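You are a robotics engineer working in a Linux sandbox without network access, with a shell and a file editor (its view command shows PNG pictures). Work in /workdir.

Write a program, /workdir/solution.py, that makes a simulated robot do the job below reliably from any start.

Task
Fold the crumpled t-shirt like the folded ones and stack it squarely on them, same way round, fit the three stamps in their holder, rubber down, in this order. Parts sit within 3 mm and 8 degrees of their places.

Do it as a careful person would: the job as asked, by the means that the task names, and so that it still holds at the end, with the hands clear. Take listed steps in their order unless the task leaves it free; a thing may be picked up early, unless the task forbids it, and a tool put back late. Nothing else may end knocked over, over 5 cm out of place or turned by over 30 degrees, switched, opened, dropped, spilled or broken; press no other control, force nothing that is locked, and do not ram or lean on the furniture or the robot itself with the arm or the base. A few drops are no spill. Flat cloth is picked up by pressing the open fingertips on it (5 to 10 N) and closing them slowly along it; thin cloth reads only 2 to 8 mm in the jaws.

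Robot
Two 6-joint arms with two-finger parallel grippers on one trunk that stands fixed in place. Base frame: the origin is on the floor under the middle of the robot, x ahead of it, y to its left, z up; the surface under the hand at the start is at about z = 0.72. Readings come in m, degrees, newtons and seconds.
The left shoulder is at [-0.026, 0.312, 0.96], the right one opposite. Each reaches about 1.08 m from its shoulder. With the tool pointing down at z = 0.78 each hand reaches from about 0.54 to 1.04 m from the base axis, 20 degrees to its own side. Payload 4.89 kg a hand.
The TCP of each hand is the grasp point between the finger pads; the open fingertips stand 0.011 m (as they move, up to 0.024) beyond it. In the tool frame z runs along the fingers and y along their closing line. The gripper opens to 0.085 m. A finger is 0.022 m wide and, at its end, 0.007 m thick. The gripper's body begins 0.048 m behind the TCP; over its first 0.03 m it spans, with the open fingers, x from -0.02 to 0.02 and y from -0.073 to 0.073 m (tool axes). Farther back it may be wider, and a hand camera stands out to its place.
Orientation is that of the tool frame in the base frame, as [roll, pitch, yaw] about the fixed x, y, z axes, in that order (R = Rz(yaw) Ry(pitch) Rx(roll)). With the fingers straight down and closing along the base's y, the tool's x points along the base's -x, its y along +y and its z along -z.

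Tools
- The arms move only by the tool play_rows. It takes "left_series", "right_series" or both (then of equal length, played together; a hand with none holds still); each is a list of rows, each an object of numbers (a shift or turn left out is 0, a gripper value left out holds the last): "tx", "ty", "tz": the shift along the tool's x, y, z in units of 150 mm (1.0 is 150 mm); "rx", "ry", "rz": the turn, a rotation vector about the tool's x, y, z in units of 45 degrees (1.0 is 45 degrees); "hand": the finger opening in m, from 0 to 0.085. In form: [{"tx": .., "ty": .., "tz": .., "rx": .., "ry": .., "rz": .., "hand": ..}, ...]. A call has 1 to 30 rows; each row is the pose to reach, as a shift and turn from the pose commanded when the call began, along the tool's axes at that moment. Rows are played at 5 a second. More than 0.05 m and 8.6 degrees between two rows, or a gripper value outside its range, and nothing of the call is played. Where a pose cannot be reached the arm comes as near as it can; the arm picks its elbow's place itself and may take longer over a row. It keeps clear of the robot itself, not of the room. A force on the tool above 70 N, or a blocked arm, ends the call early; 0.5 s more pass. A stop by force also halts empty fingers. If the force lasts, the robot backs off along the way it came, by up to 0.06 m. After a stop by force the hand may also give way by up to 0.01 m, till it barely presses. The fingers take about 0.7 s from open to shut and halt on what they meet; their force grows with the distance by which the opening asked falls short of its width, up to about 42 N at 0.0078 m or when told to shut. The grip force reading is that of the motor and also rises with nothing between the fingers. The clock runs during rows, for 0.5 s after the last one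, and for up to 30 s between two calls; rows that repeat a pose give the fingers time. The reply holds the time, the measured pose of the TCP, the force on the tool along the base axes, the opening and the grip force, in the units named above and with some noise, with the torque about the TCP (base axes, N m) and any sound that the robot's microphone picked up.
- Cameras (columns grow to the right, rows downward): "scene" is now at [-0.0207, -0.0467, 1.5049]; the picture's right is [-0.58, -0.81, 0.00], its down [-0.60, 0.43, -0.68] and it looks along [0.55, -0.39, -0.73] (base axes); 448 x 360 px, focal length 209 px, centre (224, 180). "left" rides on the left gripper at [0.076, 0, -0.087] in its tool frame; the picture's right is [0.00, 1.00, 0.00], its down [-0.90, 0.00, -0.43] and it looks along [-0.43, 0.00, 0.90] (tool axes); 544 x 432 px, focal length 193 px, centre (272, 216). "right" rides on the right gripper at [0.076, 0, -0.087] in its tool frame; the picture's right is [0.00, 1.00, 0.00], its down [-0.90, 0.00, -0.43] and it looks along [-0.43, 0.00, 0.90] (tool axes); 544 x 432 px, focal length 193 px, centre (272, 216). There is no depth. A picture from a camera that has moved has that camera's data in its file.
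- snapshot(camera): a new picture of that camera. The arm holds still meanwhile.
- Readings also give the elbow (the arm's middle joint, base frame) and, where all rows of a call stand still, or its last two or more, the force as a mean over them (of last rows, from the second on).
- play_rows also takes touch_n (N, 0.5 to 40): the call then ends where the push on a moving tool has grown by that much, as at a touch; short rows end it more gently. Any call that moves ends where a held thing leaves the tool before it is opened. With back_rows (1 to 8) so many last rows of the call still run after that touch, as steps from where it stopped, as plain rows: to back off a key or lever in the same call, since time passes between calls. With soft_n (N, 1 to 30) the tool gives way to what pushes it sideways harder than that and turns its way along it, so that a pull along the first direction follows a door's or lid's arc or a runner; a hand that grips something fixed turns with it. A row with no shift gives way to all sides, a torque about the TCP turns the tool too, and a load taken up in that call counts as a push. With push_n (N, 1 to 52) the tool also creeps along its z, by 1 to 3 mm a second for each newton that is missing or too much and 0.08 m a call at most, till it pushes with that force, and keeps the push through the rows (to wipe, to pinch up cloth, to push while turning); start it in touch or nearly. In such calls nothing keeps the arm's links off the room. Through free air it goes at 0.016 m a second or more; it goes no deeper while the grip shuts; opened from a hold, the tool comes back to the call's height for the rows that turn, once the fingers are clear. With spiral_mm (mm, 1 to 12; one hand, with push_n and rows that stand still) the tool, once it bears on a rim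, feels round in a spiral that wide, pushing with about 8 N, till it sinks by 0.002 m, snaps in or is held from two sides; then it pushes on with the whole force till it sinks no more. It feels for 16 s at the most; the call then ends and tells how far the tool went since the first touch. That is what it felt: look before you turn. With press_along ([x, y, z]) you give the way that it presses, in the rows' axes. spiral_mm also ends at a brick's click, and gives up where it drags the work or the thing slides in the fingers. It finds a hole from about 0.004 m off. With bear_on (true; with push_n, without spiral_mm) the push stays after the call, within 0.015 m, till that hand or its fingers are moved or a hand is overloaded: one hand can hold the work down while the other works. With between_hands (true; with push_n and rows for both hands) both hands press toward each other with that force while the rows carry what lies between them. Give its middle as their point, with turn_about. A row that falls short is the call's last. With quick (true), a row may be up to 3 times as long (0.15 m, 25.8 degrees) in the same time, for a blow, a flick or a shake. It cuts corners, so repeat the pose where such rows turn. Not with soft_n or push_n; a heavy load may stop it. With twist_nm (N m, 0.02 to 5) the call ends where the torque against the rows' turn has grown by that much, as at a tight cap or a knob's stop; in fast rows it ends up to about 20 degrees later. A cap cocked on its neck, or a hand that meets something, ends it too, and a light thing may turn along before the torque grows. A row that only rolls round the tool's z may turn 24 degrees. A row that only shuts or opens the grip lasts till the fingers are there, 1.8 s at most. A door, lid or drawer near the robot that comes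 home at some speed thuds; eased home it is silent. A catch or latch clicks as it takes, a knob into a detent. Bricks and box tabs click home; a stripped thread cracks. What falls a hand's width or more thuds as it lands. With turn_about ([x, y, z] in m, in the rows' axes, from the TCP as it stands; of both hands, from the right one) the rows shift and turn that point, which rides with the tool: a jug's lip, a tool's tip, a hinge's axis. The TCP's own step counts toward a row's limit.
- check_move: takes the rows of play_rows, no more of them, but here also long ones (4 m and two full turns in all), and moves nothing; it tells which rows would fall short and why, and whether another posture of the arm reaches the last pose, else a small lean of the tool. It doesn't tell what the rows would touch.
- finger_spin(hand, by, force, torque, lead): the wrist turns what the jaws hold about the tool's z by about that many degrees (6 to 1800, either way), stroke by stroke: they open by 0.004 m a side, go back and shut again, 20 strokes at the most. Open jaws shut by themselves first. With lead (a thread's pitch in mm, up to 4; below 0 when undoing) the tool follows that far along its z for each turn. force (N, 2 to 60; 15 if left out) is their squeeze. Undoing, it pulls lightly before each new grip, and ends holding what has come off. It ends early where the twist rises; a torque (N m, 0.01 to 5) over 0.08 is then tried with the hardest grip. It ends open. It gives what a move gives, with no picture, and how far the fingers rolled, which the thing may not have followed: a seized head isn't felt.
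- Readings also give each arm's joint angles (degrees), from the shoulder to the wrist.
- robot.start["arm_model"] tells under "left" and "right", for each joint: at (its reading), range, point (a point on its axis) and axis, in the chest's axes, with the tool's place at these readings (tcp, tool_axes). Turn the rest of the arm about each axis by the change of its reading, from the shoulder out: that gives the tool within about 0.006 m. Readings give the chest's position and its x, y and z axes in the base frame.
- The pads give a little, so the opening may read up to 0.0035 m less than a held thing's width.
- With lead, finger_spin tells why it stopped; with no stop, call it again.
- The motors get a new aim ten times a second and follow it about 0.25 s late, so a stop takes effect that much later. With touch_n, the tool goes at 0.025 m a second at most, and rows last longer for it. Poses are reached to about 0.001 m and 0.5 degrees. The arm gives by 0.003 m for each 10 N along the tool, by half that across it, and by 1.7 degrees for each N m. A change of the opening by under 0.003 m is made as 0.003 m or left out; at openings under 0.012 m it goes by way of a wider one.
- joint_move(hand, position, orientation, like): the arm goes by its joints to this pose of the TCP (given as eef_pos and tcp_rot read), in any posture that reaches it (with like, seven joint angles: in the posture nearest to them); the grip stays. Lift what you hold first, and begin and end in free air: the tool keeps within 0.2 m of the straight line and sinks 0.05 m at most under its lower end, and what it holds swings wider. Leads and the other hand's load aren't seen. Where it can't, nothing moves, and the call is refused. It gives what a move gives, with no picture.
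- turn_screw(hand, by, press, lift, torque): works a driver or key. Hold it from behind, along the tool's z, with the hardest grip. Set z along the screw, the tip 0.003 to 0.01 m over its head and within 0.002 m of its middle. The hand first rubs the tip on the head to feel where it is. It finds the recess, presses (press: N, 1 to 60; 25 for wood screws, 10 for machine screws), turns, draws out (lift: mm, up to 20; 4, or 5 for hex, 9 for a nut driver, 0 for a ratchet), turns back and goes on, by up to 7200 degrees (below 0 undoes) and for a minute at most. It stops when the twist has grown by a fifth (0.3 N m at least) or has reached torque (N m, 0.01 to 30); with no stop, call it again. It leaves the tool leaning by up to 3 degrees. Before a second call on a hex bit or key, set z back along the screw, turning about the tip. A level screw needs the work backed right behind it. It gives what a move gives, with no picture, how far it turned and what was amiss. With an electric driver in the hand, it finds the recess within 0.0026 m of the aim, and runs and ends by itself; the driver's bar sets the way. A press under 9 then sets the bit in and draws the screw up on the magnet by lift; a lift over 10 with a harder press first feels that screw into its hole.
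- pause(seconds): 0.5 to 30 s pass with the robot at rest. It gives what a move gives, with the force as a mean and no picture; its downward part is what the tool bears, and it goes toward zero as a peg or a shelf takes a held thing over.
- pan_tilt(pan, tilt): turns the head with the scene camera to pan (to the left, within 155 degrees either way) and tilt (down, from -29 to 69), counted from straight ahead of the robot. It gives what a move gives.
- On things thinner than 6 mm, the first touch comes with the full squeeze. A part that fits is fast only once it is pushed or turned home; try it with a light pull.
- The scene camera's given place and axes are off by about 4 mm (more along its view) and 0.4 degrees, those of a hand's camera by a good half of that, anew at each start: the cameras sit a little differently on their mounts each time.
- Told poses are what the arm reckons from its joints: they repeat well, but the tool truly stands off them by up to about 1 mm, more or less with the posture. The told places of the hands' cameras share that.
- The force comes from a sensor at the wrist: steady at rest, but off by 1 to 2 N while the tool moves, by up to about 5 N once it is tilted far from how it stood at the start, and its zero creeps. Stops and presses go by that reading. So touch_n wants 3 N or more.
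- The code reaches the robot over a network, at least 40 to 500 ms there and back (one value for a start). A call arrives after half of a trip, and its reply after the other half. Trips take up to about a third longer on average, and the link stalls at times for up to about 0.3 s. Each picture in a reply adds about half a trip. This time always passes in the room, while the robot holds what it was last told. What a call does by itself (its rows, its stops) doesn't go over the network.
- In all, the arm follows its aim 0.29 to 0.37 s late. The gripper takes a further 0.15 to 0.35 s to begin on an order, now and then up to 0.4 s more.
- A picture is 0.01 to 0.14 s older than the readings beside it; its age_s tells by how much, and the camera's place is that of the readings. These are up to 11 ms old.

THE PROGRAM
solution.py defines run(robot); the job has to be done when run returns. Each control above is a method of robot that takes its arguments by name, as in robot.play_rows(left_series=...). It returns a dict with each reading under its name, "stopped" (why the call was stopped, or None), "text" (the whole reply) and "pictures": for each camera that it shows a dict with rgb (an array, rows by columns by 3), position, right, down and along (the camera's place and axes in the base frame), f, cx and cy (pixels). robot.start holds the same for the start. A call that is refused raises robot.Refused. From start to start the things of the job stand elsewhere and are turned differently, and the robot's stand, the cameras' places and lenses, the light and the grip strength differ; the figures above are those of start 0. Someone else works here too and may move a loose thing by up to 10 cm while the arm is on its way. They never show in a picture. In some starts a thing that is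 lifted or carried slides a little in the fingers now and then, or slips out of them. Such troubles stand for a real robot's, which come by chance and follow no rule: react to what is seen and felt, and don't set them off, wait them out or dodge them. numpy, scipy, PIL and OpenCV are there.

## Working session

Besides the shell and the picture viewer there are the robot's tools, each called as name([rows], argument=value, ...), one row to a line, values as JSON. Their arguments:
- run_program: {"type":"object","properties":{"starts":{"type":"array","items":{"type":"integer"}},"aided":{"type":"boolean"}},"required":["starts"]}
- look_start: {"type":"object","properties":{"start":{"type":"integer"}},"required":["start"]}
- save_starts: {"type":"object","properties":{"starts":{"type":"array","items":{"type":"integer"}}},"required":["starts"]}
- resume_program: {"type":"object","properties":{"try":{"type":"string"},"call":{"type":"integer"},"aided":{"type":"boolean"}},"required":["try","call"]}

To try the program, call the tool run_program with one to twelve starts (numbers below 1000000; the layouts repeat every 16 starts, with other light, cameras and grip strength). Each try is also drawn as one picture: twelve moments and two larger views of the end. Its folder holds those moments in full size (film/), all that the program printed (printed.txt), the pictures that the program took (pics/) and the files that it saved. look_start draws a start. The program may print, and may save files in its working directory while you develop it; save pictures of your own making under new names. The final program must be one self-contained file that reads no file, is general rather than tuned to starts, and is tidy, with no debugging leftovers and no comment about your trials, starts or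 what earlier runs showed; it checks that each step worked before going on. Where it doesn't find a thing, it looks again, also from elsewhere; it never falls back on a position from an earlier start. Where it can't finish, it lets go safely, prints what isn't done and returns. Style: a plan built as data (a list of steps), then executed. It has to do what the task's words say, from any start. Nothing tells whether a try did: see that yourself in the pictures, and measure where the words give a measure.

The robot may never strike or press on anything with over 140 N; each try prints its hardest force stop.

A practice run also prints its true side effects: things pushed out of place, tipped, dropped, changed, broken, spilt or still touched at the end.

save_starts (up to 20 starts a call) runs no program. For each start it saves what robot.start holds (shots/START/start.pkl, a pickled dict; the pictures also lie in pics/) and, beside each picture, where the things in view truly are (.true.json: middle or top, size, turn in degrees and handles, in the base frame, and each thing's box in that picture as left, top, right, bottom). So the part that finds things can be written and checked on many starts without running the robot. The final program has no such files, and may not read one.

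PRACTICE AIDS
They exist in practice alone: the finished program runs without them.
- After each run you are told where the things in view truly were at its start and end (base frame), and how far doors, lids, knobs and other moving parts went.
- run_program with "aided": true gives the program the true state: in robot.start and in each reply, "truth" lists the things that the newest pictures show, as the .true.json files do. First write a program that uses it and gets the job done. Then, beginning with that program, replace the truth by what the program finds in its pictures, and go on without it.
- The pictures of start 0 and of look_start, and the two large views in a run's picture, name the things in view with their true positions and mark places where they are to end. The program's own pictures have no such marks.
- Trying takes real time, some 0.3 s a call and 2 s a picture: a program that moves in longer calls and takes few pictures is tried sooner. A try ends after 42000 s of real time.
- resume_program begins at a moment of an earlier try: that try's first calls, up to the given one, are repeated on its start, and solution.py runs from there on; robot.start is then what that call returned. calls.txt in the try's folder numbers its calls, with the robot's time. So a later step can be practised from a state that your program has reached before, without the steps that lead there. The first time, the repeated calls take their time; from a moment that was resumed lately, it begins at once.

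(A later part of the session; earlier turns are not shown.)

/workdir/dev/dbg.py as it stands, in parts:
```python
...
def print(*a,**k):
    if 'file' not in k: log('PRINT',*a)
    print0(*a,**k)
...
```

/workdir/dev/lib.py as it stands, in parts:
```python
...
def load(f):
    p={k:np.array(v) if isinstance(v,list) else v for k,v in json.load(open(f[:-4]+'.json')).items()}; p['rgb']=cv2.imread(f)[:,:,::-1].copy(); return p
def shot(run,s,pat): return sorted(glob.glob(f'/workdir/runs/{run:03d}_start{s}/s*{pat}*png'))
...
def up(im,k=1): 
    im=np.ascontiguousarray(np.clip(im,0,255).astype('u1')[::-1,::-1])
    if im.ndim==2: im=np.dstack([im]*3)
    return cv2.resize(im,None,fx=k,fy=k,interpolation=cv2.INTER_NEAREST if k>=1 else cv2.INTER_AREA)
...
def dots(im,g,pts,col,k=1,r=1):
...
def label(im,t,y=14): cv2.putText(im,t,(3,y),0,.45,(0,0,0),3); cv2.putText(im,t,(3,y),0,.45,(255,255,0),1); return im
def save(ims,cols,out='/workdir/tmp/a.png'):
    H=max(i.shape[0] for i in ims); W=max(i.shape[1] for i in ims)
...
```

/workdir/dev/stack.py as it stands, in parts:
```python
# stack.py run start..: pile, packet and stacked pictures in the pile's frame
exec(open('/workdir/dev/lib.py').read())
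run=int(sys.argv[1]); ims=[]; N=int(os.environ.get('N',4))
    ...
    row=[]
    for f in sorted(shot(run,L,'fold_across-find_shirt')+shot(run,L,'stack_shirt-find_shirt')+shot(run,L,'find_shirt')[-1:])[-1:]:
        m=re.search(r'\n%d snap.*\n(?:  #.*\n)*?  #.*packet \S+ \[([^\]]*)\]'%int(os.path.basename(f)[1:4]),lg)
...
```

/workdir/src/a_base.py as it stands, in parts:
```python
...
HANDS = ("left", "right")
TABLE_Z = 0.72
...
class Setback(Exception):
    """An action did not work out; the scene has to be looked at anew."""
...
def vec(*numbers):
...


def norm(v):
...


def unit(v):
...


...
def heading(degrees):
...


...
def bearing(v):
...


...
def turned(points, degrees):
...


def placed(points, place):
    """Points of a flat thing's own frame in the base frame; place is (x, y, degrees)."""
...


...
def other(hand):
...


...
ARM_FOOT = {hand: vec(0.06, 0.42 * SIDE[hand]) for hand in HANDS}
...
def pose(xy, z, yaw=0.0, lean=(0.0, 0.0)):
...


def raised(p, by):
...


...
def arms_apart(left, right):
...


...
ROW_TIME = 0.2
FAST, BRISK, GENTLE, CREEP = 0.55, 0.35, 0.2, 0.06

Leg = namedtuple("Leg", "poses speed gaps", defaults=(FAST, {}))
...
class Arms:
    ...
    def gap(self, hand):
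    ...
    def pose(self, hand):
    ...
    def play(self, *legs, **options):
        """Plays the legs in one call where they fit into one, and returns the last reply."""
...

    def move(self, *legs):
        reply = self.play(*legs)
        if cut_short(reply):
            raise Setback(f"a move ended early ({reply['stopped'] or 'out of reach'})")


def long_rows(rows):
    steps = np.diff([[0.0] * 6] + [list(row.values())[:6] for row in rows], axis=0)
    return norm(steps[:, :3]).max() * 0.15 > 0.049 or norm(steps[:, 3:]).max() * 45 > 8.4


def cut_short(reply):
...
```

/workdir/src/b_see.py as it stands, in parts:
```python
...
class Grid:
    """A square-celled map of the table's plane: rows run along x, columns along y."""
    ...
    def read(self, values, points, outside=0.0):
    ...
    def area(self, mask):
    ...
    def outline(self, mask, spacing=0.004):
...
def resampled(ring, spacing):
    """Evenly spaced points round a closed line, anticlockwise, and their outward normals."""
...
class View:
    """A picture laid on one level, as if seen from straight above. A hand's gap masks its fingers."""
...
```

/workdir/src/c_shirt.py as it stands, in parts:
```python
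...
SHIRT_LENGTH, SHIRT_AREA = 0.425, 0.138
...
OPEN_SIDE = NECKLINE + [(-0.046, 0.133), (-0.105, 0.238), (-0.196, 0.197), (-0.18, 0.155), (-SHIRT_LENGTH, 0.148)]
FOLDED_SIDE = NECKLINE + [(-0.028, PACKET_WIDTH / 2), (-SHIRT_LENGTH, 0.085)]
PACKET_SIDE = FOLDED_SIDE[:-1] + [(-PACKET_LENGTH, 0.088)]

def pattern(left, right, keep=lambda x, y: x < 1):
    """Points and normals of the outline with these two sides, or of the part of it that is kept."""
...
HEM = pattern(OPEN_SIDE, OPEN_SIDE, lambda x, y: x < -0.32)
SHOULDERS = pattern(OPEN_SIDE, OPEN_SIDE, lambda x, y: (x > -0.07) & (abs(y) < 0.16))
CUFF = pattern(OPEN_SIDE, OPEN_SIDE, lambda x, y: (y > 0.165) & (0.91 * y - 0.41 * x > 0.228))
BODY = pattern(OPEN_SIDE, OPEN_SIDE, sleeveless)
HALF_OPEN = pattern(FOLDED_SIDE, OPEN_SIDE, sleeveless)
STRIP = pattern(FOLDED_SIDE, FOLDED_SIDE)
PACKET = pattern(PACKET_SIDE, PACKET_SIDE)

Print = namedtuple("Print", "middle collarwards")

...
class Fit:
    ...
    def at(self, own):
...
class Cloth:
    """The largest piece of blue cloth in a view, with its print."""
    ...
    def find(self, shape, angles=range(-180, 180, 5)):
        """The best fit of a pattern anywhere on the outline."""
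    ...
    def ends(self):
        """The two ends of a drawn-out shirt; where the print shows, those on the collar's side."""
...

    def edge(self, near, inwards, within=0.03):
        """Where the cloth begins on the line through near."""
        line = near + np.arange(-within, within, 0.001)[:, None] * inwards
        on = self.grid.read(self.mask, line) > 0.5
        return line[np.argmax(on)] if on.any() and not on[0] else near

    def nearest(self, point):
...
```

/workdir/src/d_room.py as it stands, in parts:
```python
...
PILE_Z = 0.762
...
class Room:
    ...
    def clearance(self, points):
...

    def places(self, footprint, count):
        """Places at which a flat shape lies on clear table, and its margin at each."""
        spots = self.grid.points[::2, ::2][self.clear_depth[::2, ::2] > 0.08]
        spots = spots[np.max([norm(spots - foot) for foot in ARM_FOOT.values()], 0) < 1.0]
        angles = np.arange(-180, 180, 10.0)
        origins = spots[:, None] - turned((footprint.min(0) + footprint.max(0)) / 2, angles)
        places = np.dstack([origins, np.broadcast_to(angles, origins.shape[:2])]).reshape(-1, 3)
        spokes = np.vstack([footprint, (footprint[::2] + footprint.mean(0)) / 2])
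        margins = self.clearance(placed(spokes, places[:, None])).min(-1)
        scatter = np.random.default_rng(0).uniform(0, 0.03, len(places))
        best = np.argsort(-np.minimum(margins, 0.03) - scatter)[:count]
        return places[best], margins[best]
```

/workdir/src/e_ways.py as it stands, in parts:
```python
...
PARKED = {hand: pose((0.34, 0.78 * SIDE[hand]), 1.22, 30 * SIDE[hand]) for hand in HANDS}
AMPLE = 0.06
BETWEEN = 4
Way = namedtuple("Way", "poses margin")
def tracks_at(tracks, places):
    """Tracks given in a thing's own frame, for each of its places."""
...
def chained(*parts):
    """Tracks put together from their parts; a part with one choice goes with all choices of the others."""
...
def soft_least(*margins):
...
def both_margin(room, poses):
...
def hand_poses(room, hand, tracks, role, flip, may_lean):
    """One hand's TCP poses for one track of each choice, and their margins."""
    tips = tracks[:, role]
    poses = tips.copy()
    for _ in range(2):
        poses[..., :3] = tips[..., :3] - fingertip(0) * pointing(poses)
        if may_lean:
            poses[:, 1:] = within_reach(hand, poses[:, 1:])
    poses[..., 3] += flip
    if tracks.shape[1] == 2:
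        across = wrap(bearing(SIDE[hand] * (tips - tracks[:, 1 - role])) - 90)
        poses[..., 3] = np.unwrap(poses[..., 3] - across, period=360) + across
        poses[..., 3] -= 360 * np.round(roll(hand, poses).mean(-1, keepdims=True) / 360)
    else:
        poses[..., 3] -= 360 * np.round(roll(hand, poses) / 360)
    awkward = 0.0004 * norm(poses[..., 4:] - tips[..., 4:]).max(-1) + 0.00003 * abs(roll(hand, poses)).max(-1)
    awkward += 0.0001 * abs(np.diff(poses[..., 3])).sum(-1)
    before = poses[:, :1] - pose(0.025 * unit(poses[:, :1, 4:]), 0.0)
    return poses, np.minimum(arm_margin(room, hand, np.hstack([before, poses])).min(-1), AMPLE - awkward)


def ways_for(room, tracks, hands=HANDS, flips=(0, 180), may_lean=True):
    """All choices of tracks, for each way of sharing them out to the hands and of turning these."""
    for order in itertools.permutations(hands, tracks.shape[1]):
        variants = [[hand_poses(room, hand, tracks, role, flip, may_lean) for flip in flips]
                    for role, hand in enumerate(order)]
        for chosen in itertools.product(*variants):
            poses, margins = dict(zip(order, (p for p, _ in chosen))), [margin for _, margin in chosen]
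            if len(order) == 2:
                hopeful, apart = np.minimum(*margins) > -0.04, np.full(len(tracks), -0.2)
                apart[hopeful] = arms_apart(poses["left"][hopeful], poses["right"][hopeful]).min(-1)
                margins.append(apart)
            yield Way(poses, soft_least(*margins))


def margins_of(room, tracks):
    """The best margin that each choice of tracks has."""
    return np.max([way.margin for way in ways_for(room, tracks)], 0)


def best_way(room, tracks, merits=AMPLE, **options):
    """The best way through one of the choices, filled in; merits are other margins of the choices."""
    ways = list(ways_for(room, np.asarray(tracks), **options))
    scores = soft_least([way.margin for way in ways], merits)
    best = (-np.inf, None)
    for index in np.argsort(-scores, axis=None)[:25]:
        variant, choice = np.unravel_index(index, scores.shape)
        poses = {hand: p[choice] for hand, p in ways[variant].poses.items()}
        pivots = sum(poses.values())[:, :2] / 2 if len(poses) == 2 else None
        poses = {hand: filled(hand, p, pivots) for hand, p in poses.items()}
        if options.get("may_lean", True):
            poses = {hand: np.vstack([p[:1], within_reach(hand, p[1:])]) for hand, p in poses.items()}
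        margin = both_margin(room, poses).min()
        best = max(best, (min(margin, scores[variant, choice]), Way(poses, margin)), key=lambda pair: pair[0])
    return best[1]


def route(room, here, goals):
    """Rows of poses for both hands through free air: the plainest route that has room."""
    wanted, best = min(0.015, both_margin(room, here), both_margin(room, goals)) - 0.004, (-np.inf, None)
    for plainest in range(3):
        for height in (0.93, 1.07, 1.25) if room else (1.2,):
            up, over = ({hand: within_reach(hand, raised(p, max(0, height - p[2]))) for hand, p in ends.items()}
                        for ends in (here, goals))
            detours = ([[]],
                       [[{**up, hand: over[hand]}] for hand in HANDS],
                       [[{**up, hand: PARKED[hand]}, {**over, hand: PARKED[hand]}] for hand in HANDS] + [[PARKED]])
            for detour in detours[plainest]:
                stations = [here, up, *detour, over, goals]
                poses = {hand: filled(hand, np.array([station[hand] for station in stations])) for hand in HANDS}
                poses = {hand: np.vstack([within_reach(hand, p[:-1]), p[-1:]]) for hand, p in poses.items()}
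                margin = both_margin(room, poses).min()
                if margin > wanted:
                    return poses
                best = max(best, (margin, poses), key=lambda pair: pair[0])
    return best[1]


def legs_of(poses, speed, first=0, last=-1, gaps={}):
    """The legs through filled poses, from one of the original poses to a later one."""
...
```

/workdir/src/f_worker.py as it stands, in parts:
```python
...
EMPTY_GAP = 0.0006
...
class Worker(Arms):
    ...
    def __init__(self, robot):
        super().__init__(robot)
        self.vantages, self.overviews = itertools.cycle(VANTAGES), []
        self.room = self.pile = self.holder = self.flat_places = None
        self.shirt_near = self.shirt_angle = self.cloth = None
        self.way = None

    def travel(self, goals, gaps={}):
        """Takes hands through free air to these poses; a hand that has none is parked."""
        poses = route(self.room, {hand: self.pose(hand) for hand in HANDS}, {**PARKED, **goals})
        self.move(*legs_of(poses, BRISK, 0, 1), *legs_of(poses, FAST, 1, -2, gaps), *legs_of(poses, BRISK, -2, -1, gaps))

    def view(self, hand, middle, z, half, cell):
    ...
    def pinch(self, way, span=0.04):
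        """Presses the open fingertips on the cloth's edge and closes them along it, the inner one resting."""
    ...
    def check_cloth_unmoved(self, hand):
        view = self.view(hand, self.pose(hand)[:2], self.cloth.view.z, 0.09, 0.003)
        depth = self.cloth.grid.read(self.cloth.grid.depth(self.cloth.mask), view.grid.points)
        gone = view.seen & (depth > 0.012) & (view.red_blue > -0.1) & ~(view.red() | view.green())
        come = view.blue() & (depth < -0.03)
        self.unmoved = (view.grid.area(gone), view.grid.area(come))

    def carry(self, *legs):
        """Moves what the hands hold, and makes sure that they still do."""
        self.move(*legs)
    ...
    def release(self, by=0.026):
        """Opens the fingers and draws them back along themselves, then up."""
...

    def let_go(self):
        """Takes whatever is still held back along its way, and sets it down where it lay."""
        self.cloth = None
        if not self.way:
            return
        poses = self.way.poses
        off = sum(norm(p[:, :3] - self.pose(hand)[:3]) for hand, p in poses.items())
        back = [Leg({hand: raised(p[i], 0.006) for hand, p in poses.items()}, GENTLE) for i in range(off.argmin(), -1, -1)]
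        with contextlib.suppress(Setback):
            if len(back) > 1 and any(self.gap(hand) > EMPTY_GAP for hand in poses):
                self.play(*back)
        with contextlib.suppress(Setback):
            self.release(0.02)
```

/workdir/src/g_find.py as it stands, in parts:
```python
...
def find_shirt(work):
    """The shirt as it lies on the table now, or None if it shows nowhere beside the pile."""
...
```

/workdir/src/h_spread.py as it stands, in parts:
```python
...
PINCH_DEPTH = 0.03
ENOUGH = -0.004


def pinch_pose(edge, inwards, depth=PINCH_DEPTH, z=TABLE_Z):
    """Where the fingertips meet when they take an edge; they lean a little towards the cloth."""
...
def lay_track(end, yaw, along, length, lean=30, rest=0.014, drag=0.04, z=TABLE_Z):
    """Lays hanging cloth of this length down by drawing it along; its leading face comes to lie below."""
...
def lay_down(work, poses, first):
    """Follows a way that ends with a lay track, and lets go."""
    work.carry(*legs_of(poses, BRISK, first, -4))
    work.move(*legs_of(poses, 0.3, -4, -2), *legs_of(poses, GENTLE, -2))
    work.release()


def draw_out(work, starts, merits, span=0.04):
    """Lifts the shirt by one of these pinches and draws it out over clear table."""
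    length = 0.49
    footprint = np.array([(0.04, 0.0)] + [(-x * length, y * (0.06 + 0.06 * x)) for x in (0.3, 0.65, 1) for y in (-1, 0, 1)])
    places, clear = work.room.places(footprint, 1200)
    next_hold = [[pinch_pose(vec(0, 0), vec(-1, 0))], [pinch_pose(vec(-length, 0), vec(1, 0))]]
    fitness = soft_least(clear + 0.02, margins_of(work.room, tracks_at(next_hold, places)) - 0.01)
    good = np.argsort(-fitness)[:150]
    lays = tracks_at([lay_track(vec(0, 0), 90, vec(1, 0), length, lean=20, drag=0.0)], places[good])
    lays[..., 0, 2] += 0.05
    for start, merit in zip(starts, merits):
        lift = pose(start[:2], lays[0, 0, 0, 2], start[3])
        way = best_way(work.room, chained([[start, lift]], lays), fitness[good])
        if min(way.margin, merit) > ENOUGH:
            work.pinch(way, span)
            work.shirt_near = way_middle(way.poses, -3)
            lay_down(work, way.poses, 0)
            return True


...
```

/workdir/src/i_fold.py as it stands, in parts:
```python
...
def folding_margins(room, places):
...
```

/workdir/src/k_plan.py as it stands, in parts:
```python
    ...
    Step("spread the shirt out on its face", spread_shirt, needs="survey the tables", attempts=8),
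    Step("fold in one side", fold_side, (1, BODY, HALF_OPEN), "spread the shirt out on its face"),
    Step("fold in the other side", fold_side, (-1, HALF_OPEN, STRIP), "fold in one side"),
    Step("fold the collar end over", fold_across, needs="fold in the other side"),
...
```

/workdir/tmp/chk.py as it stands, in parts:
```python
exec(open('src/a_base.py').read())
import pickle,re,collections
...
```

View /workdir/tmp/a.png

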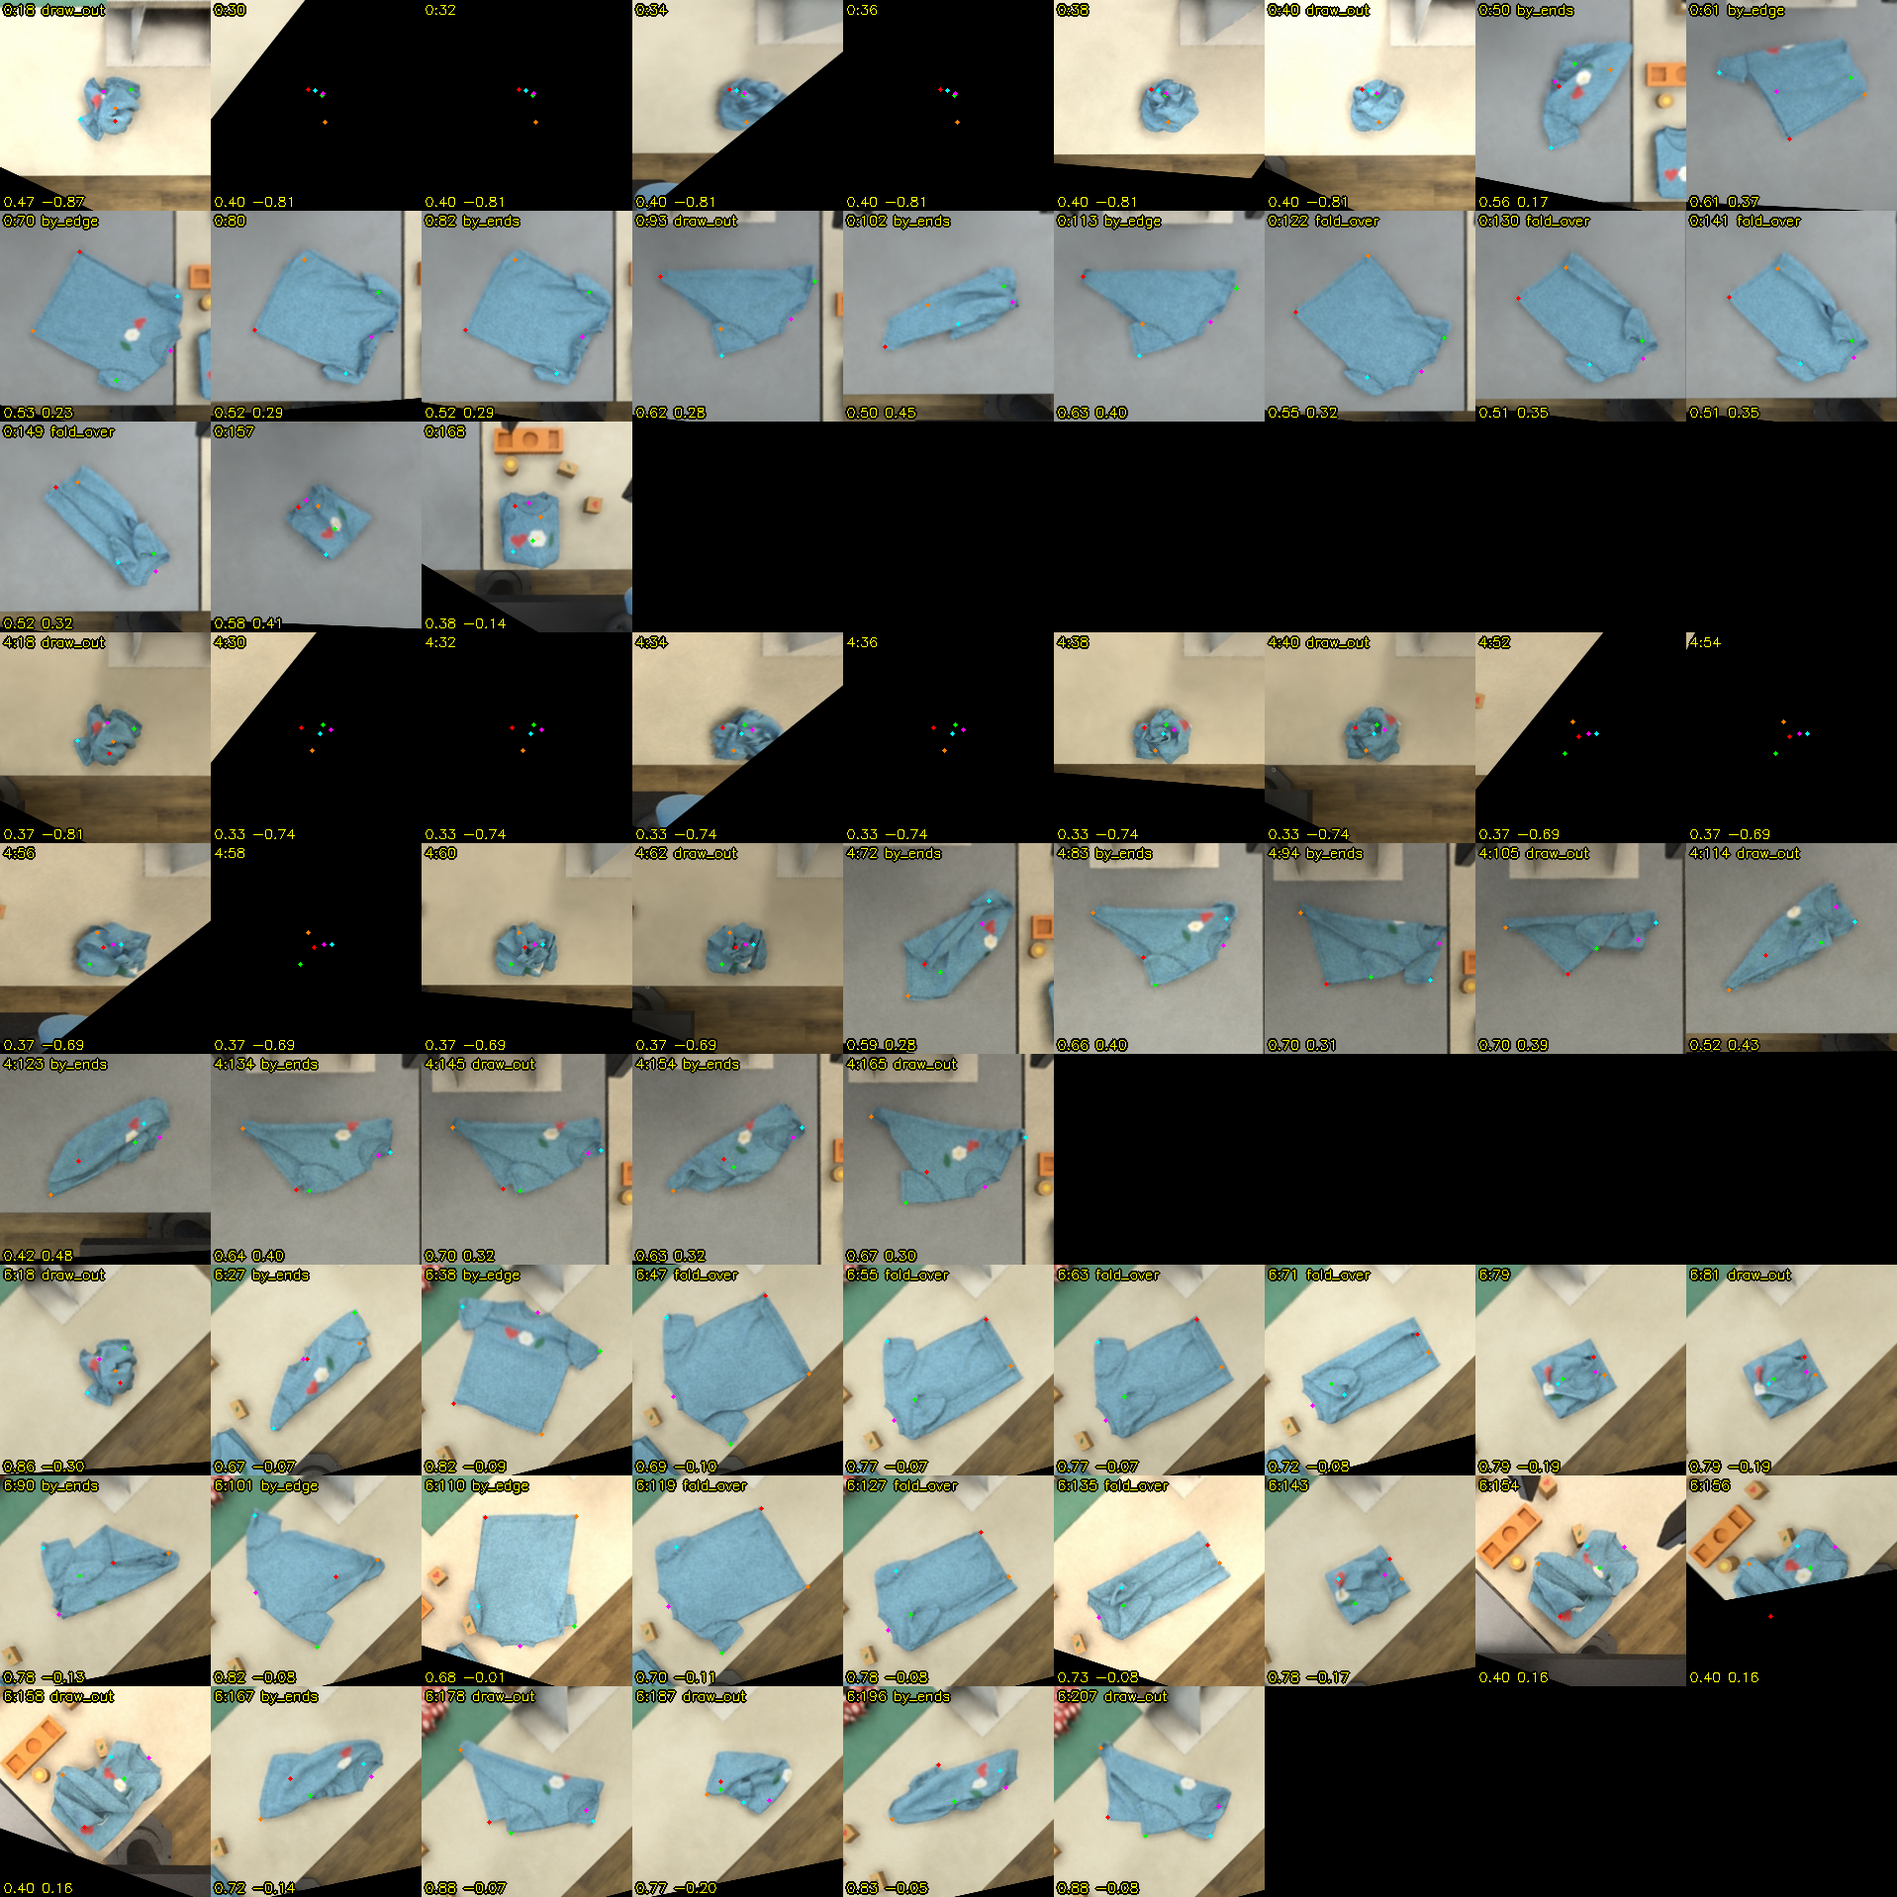

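```bash
cd /workdir; python - <<'E'
s=open('src/d_room.py').read()
old=s[s.index('    def places(self'):]
new='''    def places(self, shape, count):
        """Places at which a flat shape lies on clear table, and its margin at each."""
        spots = self.grid.points[::2, ::2][self.clear_depth[::2, ::2] > 0.08]
        spots = spots[np.max([norm(spots - foot) for foot in ARM_FOOT.values()], 0) < 1.0]
        if not len(spots):
            raise Setback("no clear table is within reach")
        angles, middle = np.arange(-180, 180, 10.0), (np.min(shape, 0) + np.max(shape, 0)) / 2
        origins = spots[:, None] - turned(middle, angles)
        places = np.dstack([origins, np.broadcast_to(angles, origins.shape[:2])]).reshape(-1, 3)
        rings = np.vstack([resampled(middle + (shape - middle) * size, 0.045)[0] for size in (0.7, 0.35)])
        margins = self.clearance(placed(np.vstack([resampled(shape, 0.04)[0], rings]), places[:, None])).min(-1)
        scatter = np.random.default_rng(0).uniform(0, 0.03, len(places))
        best = fitting(margins)
        best = best[np.argsort(-np.minimum(margins, 0.03)[best] - scatter[best])[:count]]
        return places[best], margins[best]


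def fitting(margins, count=None):
    """The indices of the widest margins; negative ones count only if there are hardly any others."""
    order = np.argsort(-margins)[:count]
    return order[margins[order] > min(0.0, margins.max() - 0.01)]
'''
s=s.replace(old,new); open('src/d_room.py','w').write(s)

s=open('src/e_ways.py').read()
old=s[s.index('def ways_for'):s.index('def margins_of')]
new='''def ways_for(room, tracks, may_lean=True):
    """All choices of tracks, for each way of sharing them out to the hands and of turning these."""
    for order in itertools.permutations(HANDS, tracks.shape[1]):
        variants = [[hand_poses(room, hand, tracks, role, flip, may_lean) for flip in (0, 180)]
                    for role, hand in enumerate(order)]
        for chosen in itertools.product(*variants):
            poses, margins = dict(zip(order, (p for p, _ in chosen))), [margin for _, margin in chosen]
            hopeful, apart = np.min(margins, 0) > -0.04, np.full(len(tracks), -0.2)
            both = {**PARKED, **{hand: p[hopeful] for hand, p in poses.items()}}
            apart[hopeful] = arms_apart(both["left"], both["right"]).min(-1)
            yield Way(poses, soft_least(*margins, apart))


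'''
s=s.replace(old,new)
s=s.replace('def best_way(room, tracks, merits=AMPLE, **options):','def best_way(room, tracks, merits=AMPLE, may_lean=True):').replace('np.asarray(tracks), **options))','np.asarray(tracks), may_lean))').replace('if options.get("may_lean", True):','if may_lean:')
s=s.replace('def route(room, here, goals):','def route(room, here, goals, leeway):').replace('min(0.015, both_margin(room, here)','min(leeway, both_margin(room, here)')
open('src/e_ways.py','w').write(s)

s=open('src/c_shirt.py').read()
s=s.replace('''    def edge(self, near, inwards, within=0.03):''','''    def slack_edge(self):
        """The narrow tip of a shirt pulled into a triangle, and the direction of the straight edge that leaves it."""
        tip, far = sorted(self.ends(), key=lambda end: np.sum(norm(self.points - end) < 0.12))
        i = norm(self.outline - tip).argmin()
        edges = [self.outline[(i + way * np.arange(12, 56)) % len(self.outline)] for way in (1, -1)]
        edge = min(edges, key=lambda points: unit(points[-1] - points[0]) @ unit(far - tip))
        along = unit(edge[-1] - edge[0])
        straight = np.ptp(edge @ turned(along, 90)) < 0.016
        return (tip, along) if straight and 0.15 < along @ unit(far - tip) < 0.88 else None

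    def edge(self, near, inwards, within=0.03):''')
open('src/c_shirt.py','w').write(s)
E
cat > tmp/t.py <<'E'
exec(open('/workdir/dev/lib.py').read())
ims=[]
for L in (0,1,4,6,10,13):
  for f in shot(12,L,'find_shirt'):
    p=load(f)
    if 'own' not in p: continue
    c=(p['own'][:,:2].max(0)+p['own'][:,:2].min(0))/2; g=Grid(c-.36,c+.36,.002); v=View(p,g,.728,p['gap'])
    try: C=Cloth(v)
    except Setback: continue
    if not C.whole or C.area<.3*SHIRT_AREA or C.area>.8*SHIRT_AREA: continue
    r=C.slack_edge(); im=up(v.rgb,.55)
    for q,col in zip(p['own'],((255,0,0),(255,128,0),(0,255,0),(0,255,255),(255,0,255))): dots(im,g,q[:2],col,.55,2)
    if r is not None: dots(im,g,r[0]+np.outer(np.linspace(0,.235,12),r[1]),(0,0,0),.55,1)
    ims.append(label(im,'%d:%s a%.2f h%.2f s%.2f'%(L,os.path.basename(f)[1:4],C.area/SHIRT_AREA,C.find(HEM).share,C.find(SHOULDERS).share)))
save(ims,9)
E
python tmp/t.py
```

```text
(no output)
```

View /workdir/tmp/a.png

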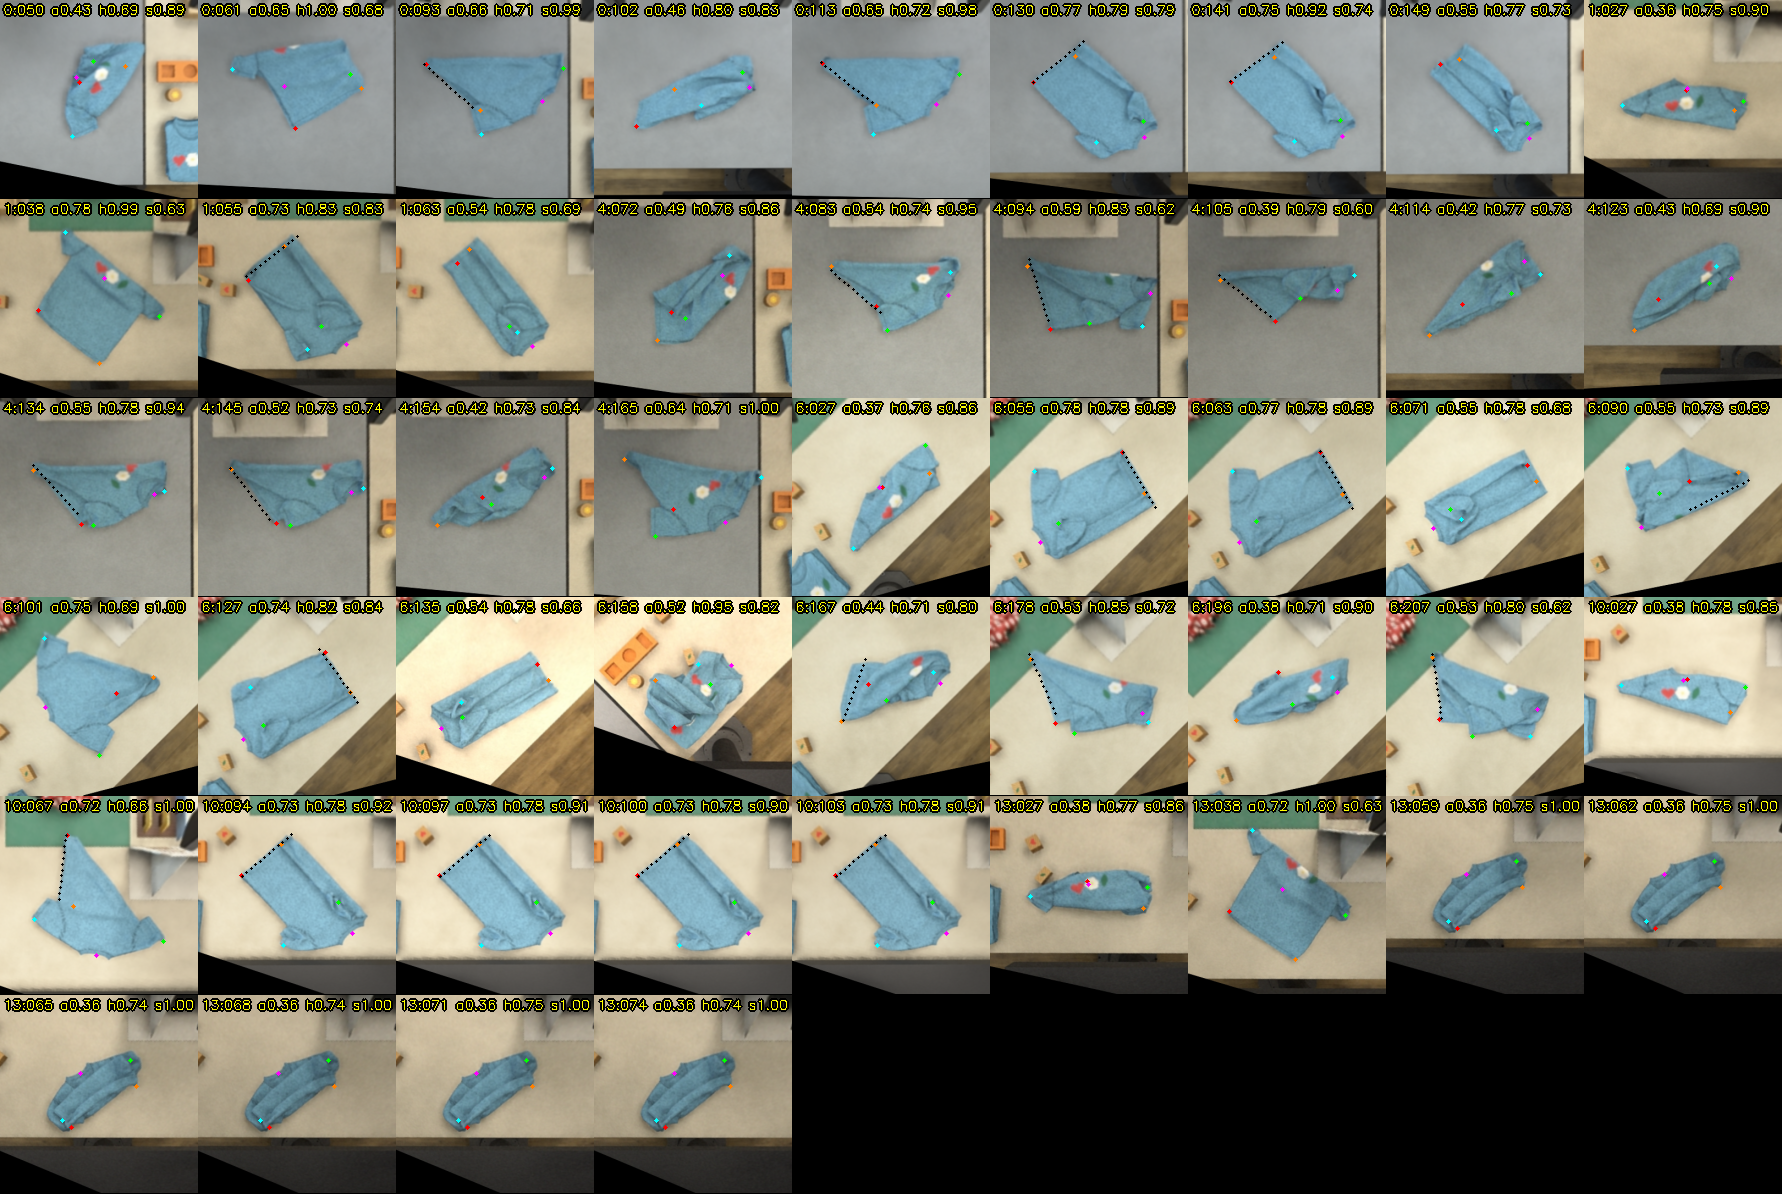

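```bash
cd /workdir; python - <<'E'
s=open('src/h_spread.py').read()
old=s[s.index('def draw_out'):]
new='''def draw_out(work, starts, span=0.04):
    """Lifts the shirt by the first of these pinches that is in reach, and draws it out over clear table."""
    length = 0.49
    places, clear = work.room.places(np.array([(0.04, 0.03), (-length, 0.11), (-length, -0.11), (0.04, -0.03)]), 1200)
    next_hold = [[pinch_pose(vec(0, 0), vec(-1, 0))], [pinch_pose(vec(-length, 0), vec(1, 0))]]
    fitness = soft_least(clear + 0.02, margins_of(work.room, tracks_at(next_hold, places)) - 0.01)
    good = np.argsort(-fitness)[:150]
    lays = tracks_at([lay_track(vec(0, 0), 90, vec(1, 0), length, lean=20, drag=0.0)], places[good])
    lays[..., 0, 2] += 0.05
    for start in starts:
        lift = pose(start[:2], lays[0, 0, 0, 2], start[3])
        way = best_way(work.room, chained([[start, lift]], lays), fitness[good])
        if way.margin > ENOUGH:
            work.pinch(way, span)
            lay_down(work, way.poses, 0)
            return True
    return False


def by_tip(work, cloth):
    """Draws the shirt out by a cuff, or else by whatever stands out."""
    cuff, tips = cloth.find(CUFF), cloth.tips()[:6]
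    if cuff.share > 0.92:
        tips = np.vstack([cloth.nearest(cuff.at((-0.108, 0.236))), tips])
    return draw_out(work, [pinch_pose(tip, unit(cloth.inwards(tip) + unit(cloth.middle - tip)), 0.035)
                           for tip in tips if work.room.clearance(tip) > -0.03])


def by_ends(work, cloth):
    """Pulls a drawn-out shirt taut between its ends, and lays it down broadside."""
    ends, length = cloth.ends(), 0.31
    if norm(ends[0] - ends[1]) < 0.38 or cloth.area > 0.7 * SHIRT_AREA:
        return False
    line = unit(ends[1] - ends[0]) * vec(1, -1)[:, None]
    starts = np.array([pinch_pose(end, unit(cloth.inwards(end) + towards)) for end, towards in zip(ends, line)])
    lifts = pose(starts[:, :2] + 0.015 * line, TABLE_Z + length + 0.08, bearing(line) - 90)
    half = norm(lifts[0, :2] - lifts[1, :2]) / 2
    side = np.array([(0.03, half + 0.05), (-0.17, 0.19), (-0.34, 0.14)])
    places, clear = work.room.places(np.vstack([side, side[::-1] * (1, -1)]), 1500)
    next_hold = [[pinch_pose(vec(-0.33, y), vec(1, 0))] for y in (0.125, -0.125)]
    fitness = soft_least(clear + 0.02, margins_of(work.room, tracks_at(next_hold, places)) - 0.01)
    good = np.argsort(-fitness)[:200]
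    lays = tracks_at([lay_track(vec(0, y), -90 - 90 * np.sign(y), vec(1, 0), length, 0, 0.012, 0.01)
                      for y in (half, -half)], places[good])
    first = np.stack([starts, lifts], 1)
    way = best_way(work.room, np.vstack([chained(first, lays), chained(first[::-1], lays)]), np.tile(fitness[good], 2))
    if way.margin < ENOUGH:
        return False
    work.pinch(way)
    work.carry(*legs_of(way.poses, BRISK, 0, 1))
    gained = pull_taut(work) - 0.015
    outwards = {hand: unit(way.poses[hand][:, :2] - way.poses[other(hand)][:, :2]) for hand in HANDS}
    lay_down(work, {hand: p + pose(outwards[hand] * gained / 2, 0) for hand, p in way.poses.items()}, 1)
    return True


def pull_taut(work):
    """Draws the hands apart till the cloth between them pulls, and tells how far that was."""
    here = {hand: work.pose(hand) for hand in HANDS}
    apart = {hand: p + pose(0.09 * unit(p[:2] - here[other(hand)][:2]), 0) for hand, p in here.items()}
    work.play(Leg(apart, 0.05), touch_n=3)
    return sum(norm(work.pose(hand)[:2] - p[:2]) for hand, p in here.items())


def flat_tracks(hold, face_up):
    """Tracks, in the shirt's own frame, that lay it on its face from a hold at two corners."""
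    along = vec(-np.sign(hold.inwards[0]), 0)
    return [lay_track((corner + PINCH_DEPTH * inwards) * (1, -1 if face_up else 1),
                      bearing(inwards) - 90 + 180 * face_up, along, hold.length)
            for corner, inwards in zip(hold.corner * MIRRORS, hold.inwards * MIRRORS)]


def lay_flat(work, cloth, hold, corners, angle):
    """Lifts the shirt by two corners of one end, and lays it down where it can be folded."""
    face_up = bool(cloth.print) and cloth.print.collarwards @ heading(angle) > 0
    onwards, firsts = np.sign(hold.inwards[0]) * heading(angle), []
    for corner, inwards in zip(corners, turned(hold.inwards * MIRRORS, angle)):
        start = pinch_pose(cloth.edge(corner, inwards, 0.015), inwards)
        firsts.append([start, pose(start[:2] + 0.08 * onwards, TABLE_Z + hold.length + 0.06, start[3])])
    places, fitness = work.flat_places
    way = best_way(work.room, chained(firsts, tracks_at(flat_tracks(hold, face_up), places)), fitness)
    if way.margin < ENOUGH:
        return False
    work.pinch(way)
    lay_down(work, way.poses, 0)
    return True


def by_edge(work, cloth, shape, hold):
    fit = cloth.find(shape)
    found = fit.share > 0.93 and cloth.area > 0.45 * SHIRT_AREA
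    return found and lay_flat(work, cloth, hold, fit.at(hold.corner * MIRRORS), fit.place[2])


def by_hem(work, cloth):
    return by_edge(work, cloth, HEM, HEM_HOLD)


def by_shoulders(work, cloth):
    return by_edge(work, cloth, SHOULDERS, SHOULDER_HOLD)


def by_corner(work, cloth):
    """Takes a shirt that lies in a triangle by the slack edge at its narrow tip, which is the hem."""
    edge = cloth.slack_edge()
    if not edge or cloth.area < 0.5 * SHIRT_AREA:
        return False
    tip, along = edge
    angle = bearing(along) + 90 * np.sign((cloth.middle - tip) @ turned(along, 90))
    corners = tip + 0.13 * along + turned(vec(0, SLACK_HOLD.corner[1]) * MIRRORS, angle)
    return lay_flat(work, cloth, SLACK_HOLD, corners, angle)


def off_pile(work):
    """Draws a shirt that lies on the pile back onto the table."""
    work.cloth = stack_seen(work)
    if not draw_out(work, [pinch_pose(placed(vec(-0.012, 0), work.pile), -heading(work.pile[2]), 0.045, PILE_Z)], 0.06):
        raise Setback("the shirt is out of reach")


def lies_ready(work, cloth):
    """Whether the shirt lies flat on its face, and where the hands can fold it."""
    if cloth.print or cloth.area < 0.8 * SHIRT_AREA:
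        return False
    fit = cloth.find(BODY)
    work.shirt_angle = fit.place[2]
    return fit.share > 0.9 and folding_margins(work.room, fit.place)[0] > ENOUGH


def spread_shirt(work):
    """Picks the best hold that the shirt offers, again and again, till it lies flat on its face."""
    holds = all_holds = (by_hem, by_hem, by_hem, by_shoulders, by_corner, by_corner, by_ends, by_tip)
    for _ in range(12):
        cloth = find_shirt(work)
        if not cloth:
            off_pile(work)
        elif lies_ready(work, cloth):
            return
        else:
            hold = next((hold for hold in dict.fromkeys(holds) if hold(work, cloth)), None)
            if not hold:
                raise Setback("the shirt offers no hold within reach")
            holds = all_holds if hold is by_tip else holds[:holds.index(hold)] + holds[holds.index(hold) + 1:]
    raise Setback("the shirt will not lie flat")
'''
s=s.replace(old,new)
s=s.replace('''ENOUGH = -0.004
''','''ENOUGH = -0.003
MIRRORS = np.array([(1, 1), (1, -1)])

Hold = namedtuple("Hold", "corner inwards length")
HEM_HOLD = Hold(vec(-SHIRT_LENGTH, 0.125), vec(1, 0), 0.41)
SLACK_HOLD = Hold(vec(-SHIRT_LENGTH, 0.1), vec(1, 0), 0.41)
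SHOULDER_HOLD = Hold(vec(-0.041, 0.122), vec(-0.92, -0.39), 0.37)
''')
s=s.replace('''    work.carry(*legs_of(poses, BRISK, first, -4))
''','''    work.carry(*legs_of(poses, BRISK, first, -4))
    work.shirt_near = np.mean([p[::BETWEEN][[-3, -1], :2] for p in poses.values()], (0, 1))
''')
open('src/h_spread.py','w').write(s)

s=open('src/c_shirt.py').read()
s=s.replace('''PACKET_SIDE =''','''SLANTED_SIDE = FOLDED_SIDE[:-1] + OPEN_SIDE[-1:]
PACKET_SIDE =''')
s=s.replace('''STRIP = pattern(FOLDED_SIDE, FOLDED_SIDE)
''','''STRIP = pattern(FOLDED_SIDE, FOLDED_SIDE)
STAGES = {1: (BODY, pattern(SLANTED_SIDE, OPEN_SIDE, sleeveless), HALF_OPEN),
          -1: (HALF_OPEN, pattern(FOLDED_SIDE, SLANTED_SIDE), STRIP)}
''')
open('src/c_shirt.py','w').write(s)

s=open('src/k_plan.py').read()
s=s.replace('(1, BODY, HALF_OPEN)','(1,)').replace('(-1, HALF_OPEN, STRIP)','(-1,)')
open('src/k_plan.py','w').write(s)

s=open('src/f_worker.py').read()
s=s.replace('''        self.way = None

    def travel''','''        self.way, self.leeway = None, 0.015

    def move(self, *legs):
        """Plays the legs; if they end early, the arms are given more room from then on."""
        reply = self.play(*legs)
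        if cut_short(reply):
            self.leeway += 0.01
            raise Setback(f"a move ended early ({reply['stopped'] or 'out of reach'})")

    def travel''')
s=s.replace('{**PARKED, **goals})\n','{**PARKED, **goals}, self.leeway)\n')
s=s.replace('''        self.unmoved = (view.grid.area(gone), view.grid.area(come))
''','''        self.unmoved = (view.grid.area(gone), view.grid.area(come))
        if view.grid.area(gone | come) > 0.001:
            raise Setback("the shirt no longer lies as it was seen")
''')
old=s[s.index('    def let_go'):]
new='''    def let_go(self):
        """Sets down whatever is still held: at the end of its way if that is near, else back where it lay."""
        self.cloth = None
        if not self.way:
            return
        poses = self.way.poses
        off = sum(norm(p[:, :3] - self.pose(hand)[:3]) for hand, p in poses.items()) / len(poses)
        if off[-1] > 0.04 and any(self.gap(hand) > EMPTY_GAP for hand in poses):
            self.shirt_near = np.mean([p[0, :2] for p in poses.values()], 0)
            with contextlib.suppress(Setback):
                self.play(*[Leg({hand: raised(p[i], 0.006) for hand, p in poses.items()}, GENTLE)
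                            for i in range(off.argmin(), -1, -1)])
        with contextlib.suppress(Setback):
            self.release(0.02)
'''
s=s.replace(old,new); open('src/f_worker.py','w').write(s)
s=open('src/a_base.py').read()
old=s[s.index('    def move(self'):s.index('def long_rows')]
s=s.replace(old,'\n').replace('FAST, BRISK, GENTLE, CREEP = 0.55, 0.35, 0.2, 0.06','FAST, BRISK, GENTLE = 0.55, 0.35, 0.2'); open('src/a_base.py','w').write(s)
E
grep -n "find BODY" runs/012_*/log.txt | grep lies_ready | cut -c1-120
```

```text
(no output)
```

```bash
cd /workdir; grep -n "BODY" runs/012_*/log.txt | grep -v fold | cut -c1-140 | head -20;  grep -n "packet" runs/012_*/log.txt | grep -v find_pile | cut -c1-140 | head -30
```

```text
runs/012_start0/log.txt:110:  # lies_ready find ['BODY'] 0.88 [   0.429    0.045 -115.209] area 0.93 print False cpu 1.1
runs/012_start0/log.txt:166:  # lies_ready find ['BODY'] 1.00 [   0.358    0.147 -135.609] area 0.91 print False cpu 1.0
runs/012_start0/log.txt:167:  # shirt_as find ['BODY'] 1.00 [   0.358    0.148 -135.818] area 0.91 print False cpu 0.3
runs/012_start0/log.txt:179:  # shirt_as find ['BODY'] 0.85 [   0.305    0.218 -147.956] area 0.77 print False cpu 0.3
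runs/012_start0/log.txt:195:  # shirt_as find ['BODY'] 0.88 [   0.302    0.219 -145.816] area 0.75 print False cpu 0.3
runs/012_start1/log.txt:62:  # lies_ready find ['BODY'] 1.00 [   0.287   -0.    -141.493] area 0.96 print False cpu 1.0
runs/012_start1/log.txt:63:  # shirt_as find ['BODY'] 1.00 [   0.286    0.002 -141.838] area 0.96 print False cpu 0.3
runs/012_start1/log.txt:75:  # shirt_as find ['BODY'] 0.71 [   0.286    0.005 -142.939] area 0.73 print False cpu 0.3
runs/012_start10/log.txt:62:  # lies_ready find ['BODY'] 0.99 [   0.236    0.042 -137.475] area 0.95 print False cpu 1.0
runs/012_start10/log.txt:75:  # lies_ready find ['BODY'] 0.99 [   0.212    0.053 -141.858] area 0.91 print False cpu 1.2
runs/012_start10/log.txt:107:  # lies_ready find ['BODY'] 0.98 [   0.245    0.03  -138.355] area 0.91 print False cpu 1.0
runs/012_start10/log.txt:120:  # lies_ready find ['BODY'] 1.00 [   0.241    0.015 -138.684] area 0.93 print False cpu 1.0
runs/012_start10/log.txt:121:  # shirt_as find ['BODY'] 1.00 [   0.248    0.007 -136.636] area 0.93 print False cpu 0.3
runs/012_start10/log.txt:133:  # shirt_as find ['BODY'] 0.69 [   0.25     0.013 -137.737] area 0.73 print False cpu 0.3
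runs/012_start6/log.txt:64:  # lies_ready find ['BODY'] 1.00 [  0.603   0.109 119.272] area 1.00 print False cpu 1.0
runs/012_start6/log.txt:65:  # shirt_as find ['BODY'] 1.00 [  0.604   0.109 119.046] area 1.00 print False cpu 0.3
runs/012_start6/log.txt:77:  # shirt_as find ['BODY'] 0.71 [  0.602   0.106 120.277] area 0.78 print False cpu 0.3
runs/012_start6/log.txt:89:  # shirt_as find ['BODY'] 0.72 [  0.574   0.084 133.001] area 0.77 print False cpu 0.3
runs/012_start6/log.txt:164:  # lies_ready find ['BODY'] 1.00 [  0.46    0.018 175.946] area 0.88 print False cpu 0.9
runs/012_start6/log.txt:179:  # lies_ready find ['BODY'] 1.00 [  0.613   0.121 118.371] area 0.94 print False cpu 0.8
runs/012_start0/log.txt:211:  # is_packet packet None cpu 0.0
runs/012_start0/log.txt:223:  # is_packet packet 0.93 [ 0.674  0.465 49.736] area 0.0390 cpu 0.0
runs/012_start0/log.txt:224:  # is_packet packet 0.93 [ 0.674  0.465 49.736] area 0.0390 cpu 0.0
runs/012_start0/log.txt:228:  # carry_to_pile packet 0.93 [ 0.674  0.465 49.736] area 0.0390 cpu 0.0
runs/012_start0/log.txt:241:  # is_packet packet 0.96 [ 0.478 -0.145  2.308] area 0.0335 cpu 0.0
runs/012_start0/log.txt:242:  # stack_shirt packet 0.96 [ 0.478 -0.145  2.308] area 0.0335 cpu 0.0
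runs/012_start1/log.txt:91:  # is_packet packet None cpu 0.0
runs/012_start1/log.txt:103:  # is_packet packet 1.00 [ 0.641  0.288 38.612] area 0.0390 cpu 0.0
runs/012_start1/log.txt:104:  # is_packet packet 1.00 [ 0.641  0.288 38.612] area 0.0390 cpu 0.0
runs/012_start1/log.txt:108:  # carry_to_pile packet 1.00 [ 0.641  0.288 38.612] area 0.0390 cpu 0.0
runs/012_start1/log.txt:125:  # is_packet packet 0.76 [ 0.671  0.276 31.064] area 0.0326 cpu 0.0
runs/012_start1/log.txt:130:  # carry_to_pile packet 0.76 [ 0.671  0.276 31.064] area 0.0326 cpu 0.0
runs/012_start1/log.txt:150:  # is_packet packet 0.72 [ 0.425  0.641 22.924] area 0.0346 cpu 0.0
runs/012_start1/log.txt:151:  # stack_shirt packet 0.72 [ 0.425  0.641 22.924] area 0.0346 cpu 0.0
runs/012_start1/log.txt:152:  # carry_to_pile packet 0.72 [ 0.425  0.641 22.924] area 0.0346 cpu 0.0
runs/012_start1/log.txt:172:  # is_packet packet 0.93 [0.441 0.601 0.656] area 0.0344 cpu 0.0
runs/012_start1/log.txt:173:  # stack_shirt packet 0.93 [0.441 0.601 0.656] area 0.0344 cpu 0.0
runs/012_start6/log.txt:105:  # is_packet packet None cpu 0.0
runs/012_start6/log.txt:118:  # is_packet packet 0.58 [  0.766  -0.246 -79.93 ] area 0.0401 cpu 0.0
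runs/012_start6/log.txt:208:  # is_packet packet None cpu 0.0
runs/012_start6/log.txt:221:  # is_packet packet 0.65 [  0.78   -0.234 -72.231] area 0.0391 cpu 0.0
runs/012_start6/log.txt:222:  # is_packet packet 0.65 [  0.78   -0.234 -72.231] area 0.0391 cpu 0.0
runs/012_start6/log.txt:226:  # carry_to_pile packet 0.65 [  0.78   -0.234 -72.231] area 0.0391 cpu 0.0
runs/012_start6/log.txt:239:  # is_packet packet 0.63 [ 0.425  0.271 39.218] area 0.0571 cpu 0.0
```

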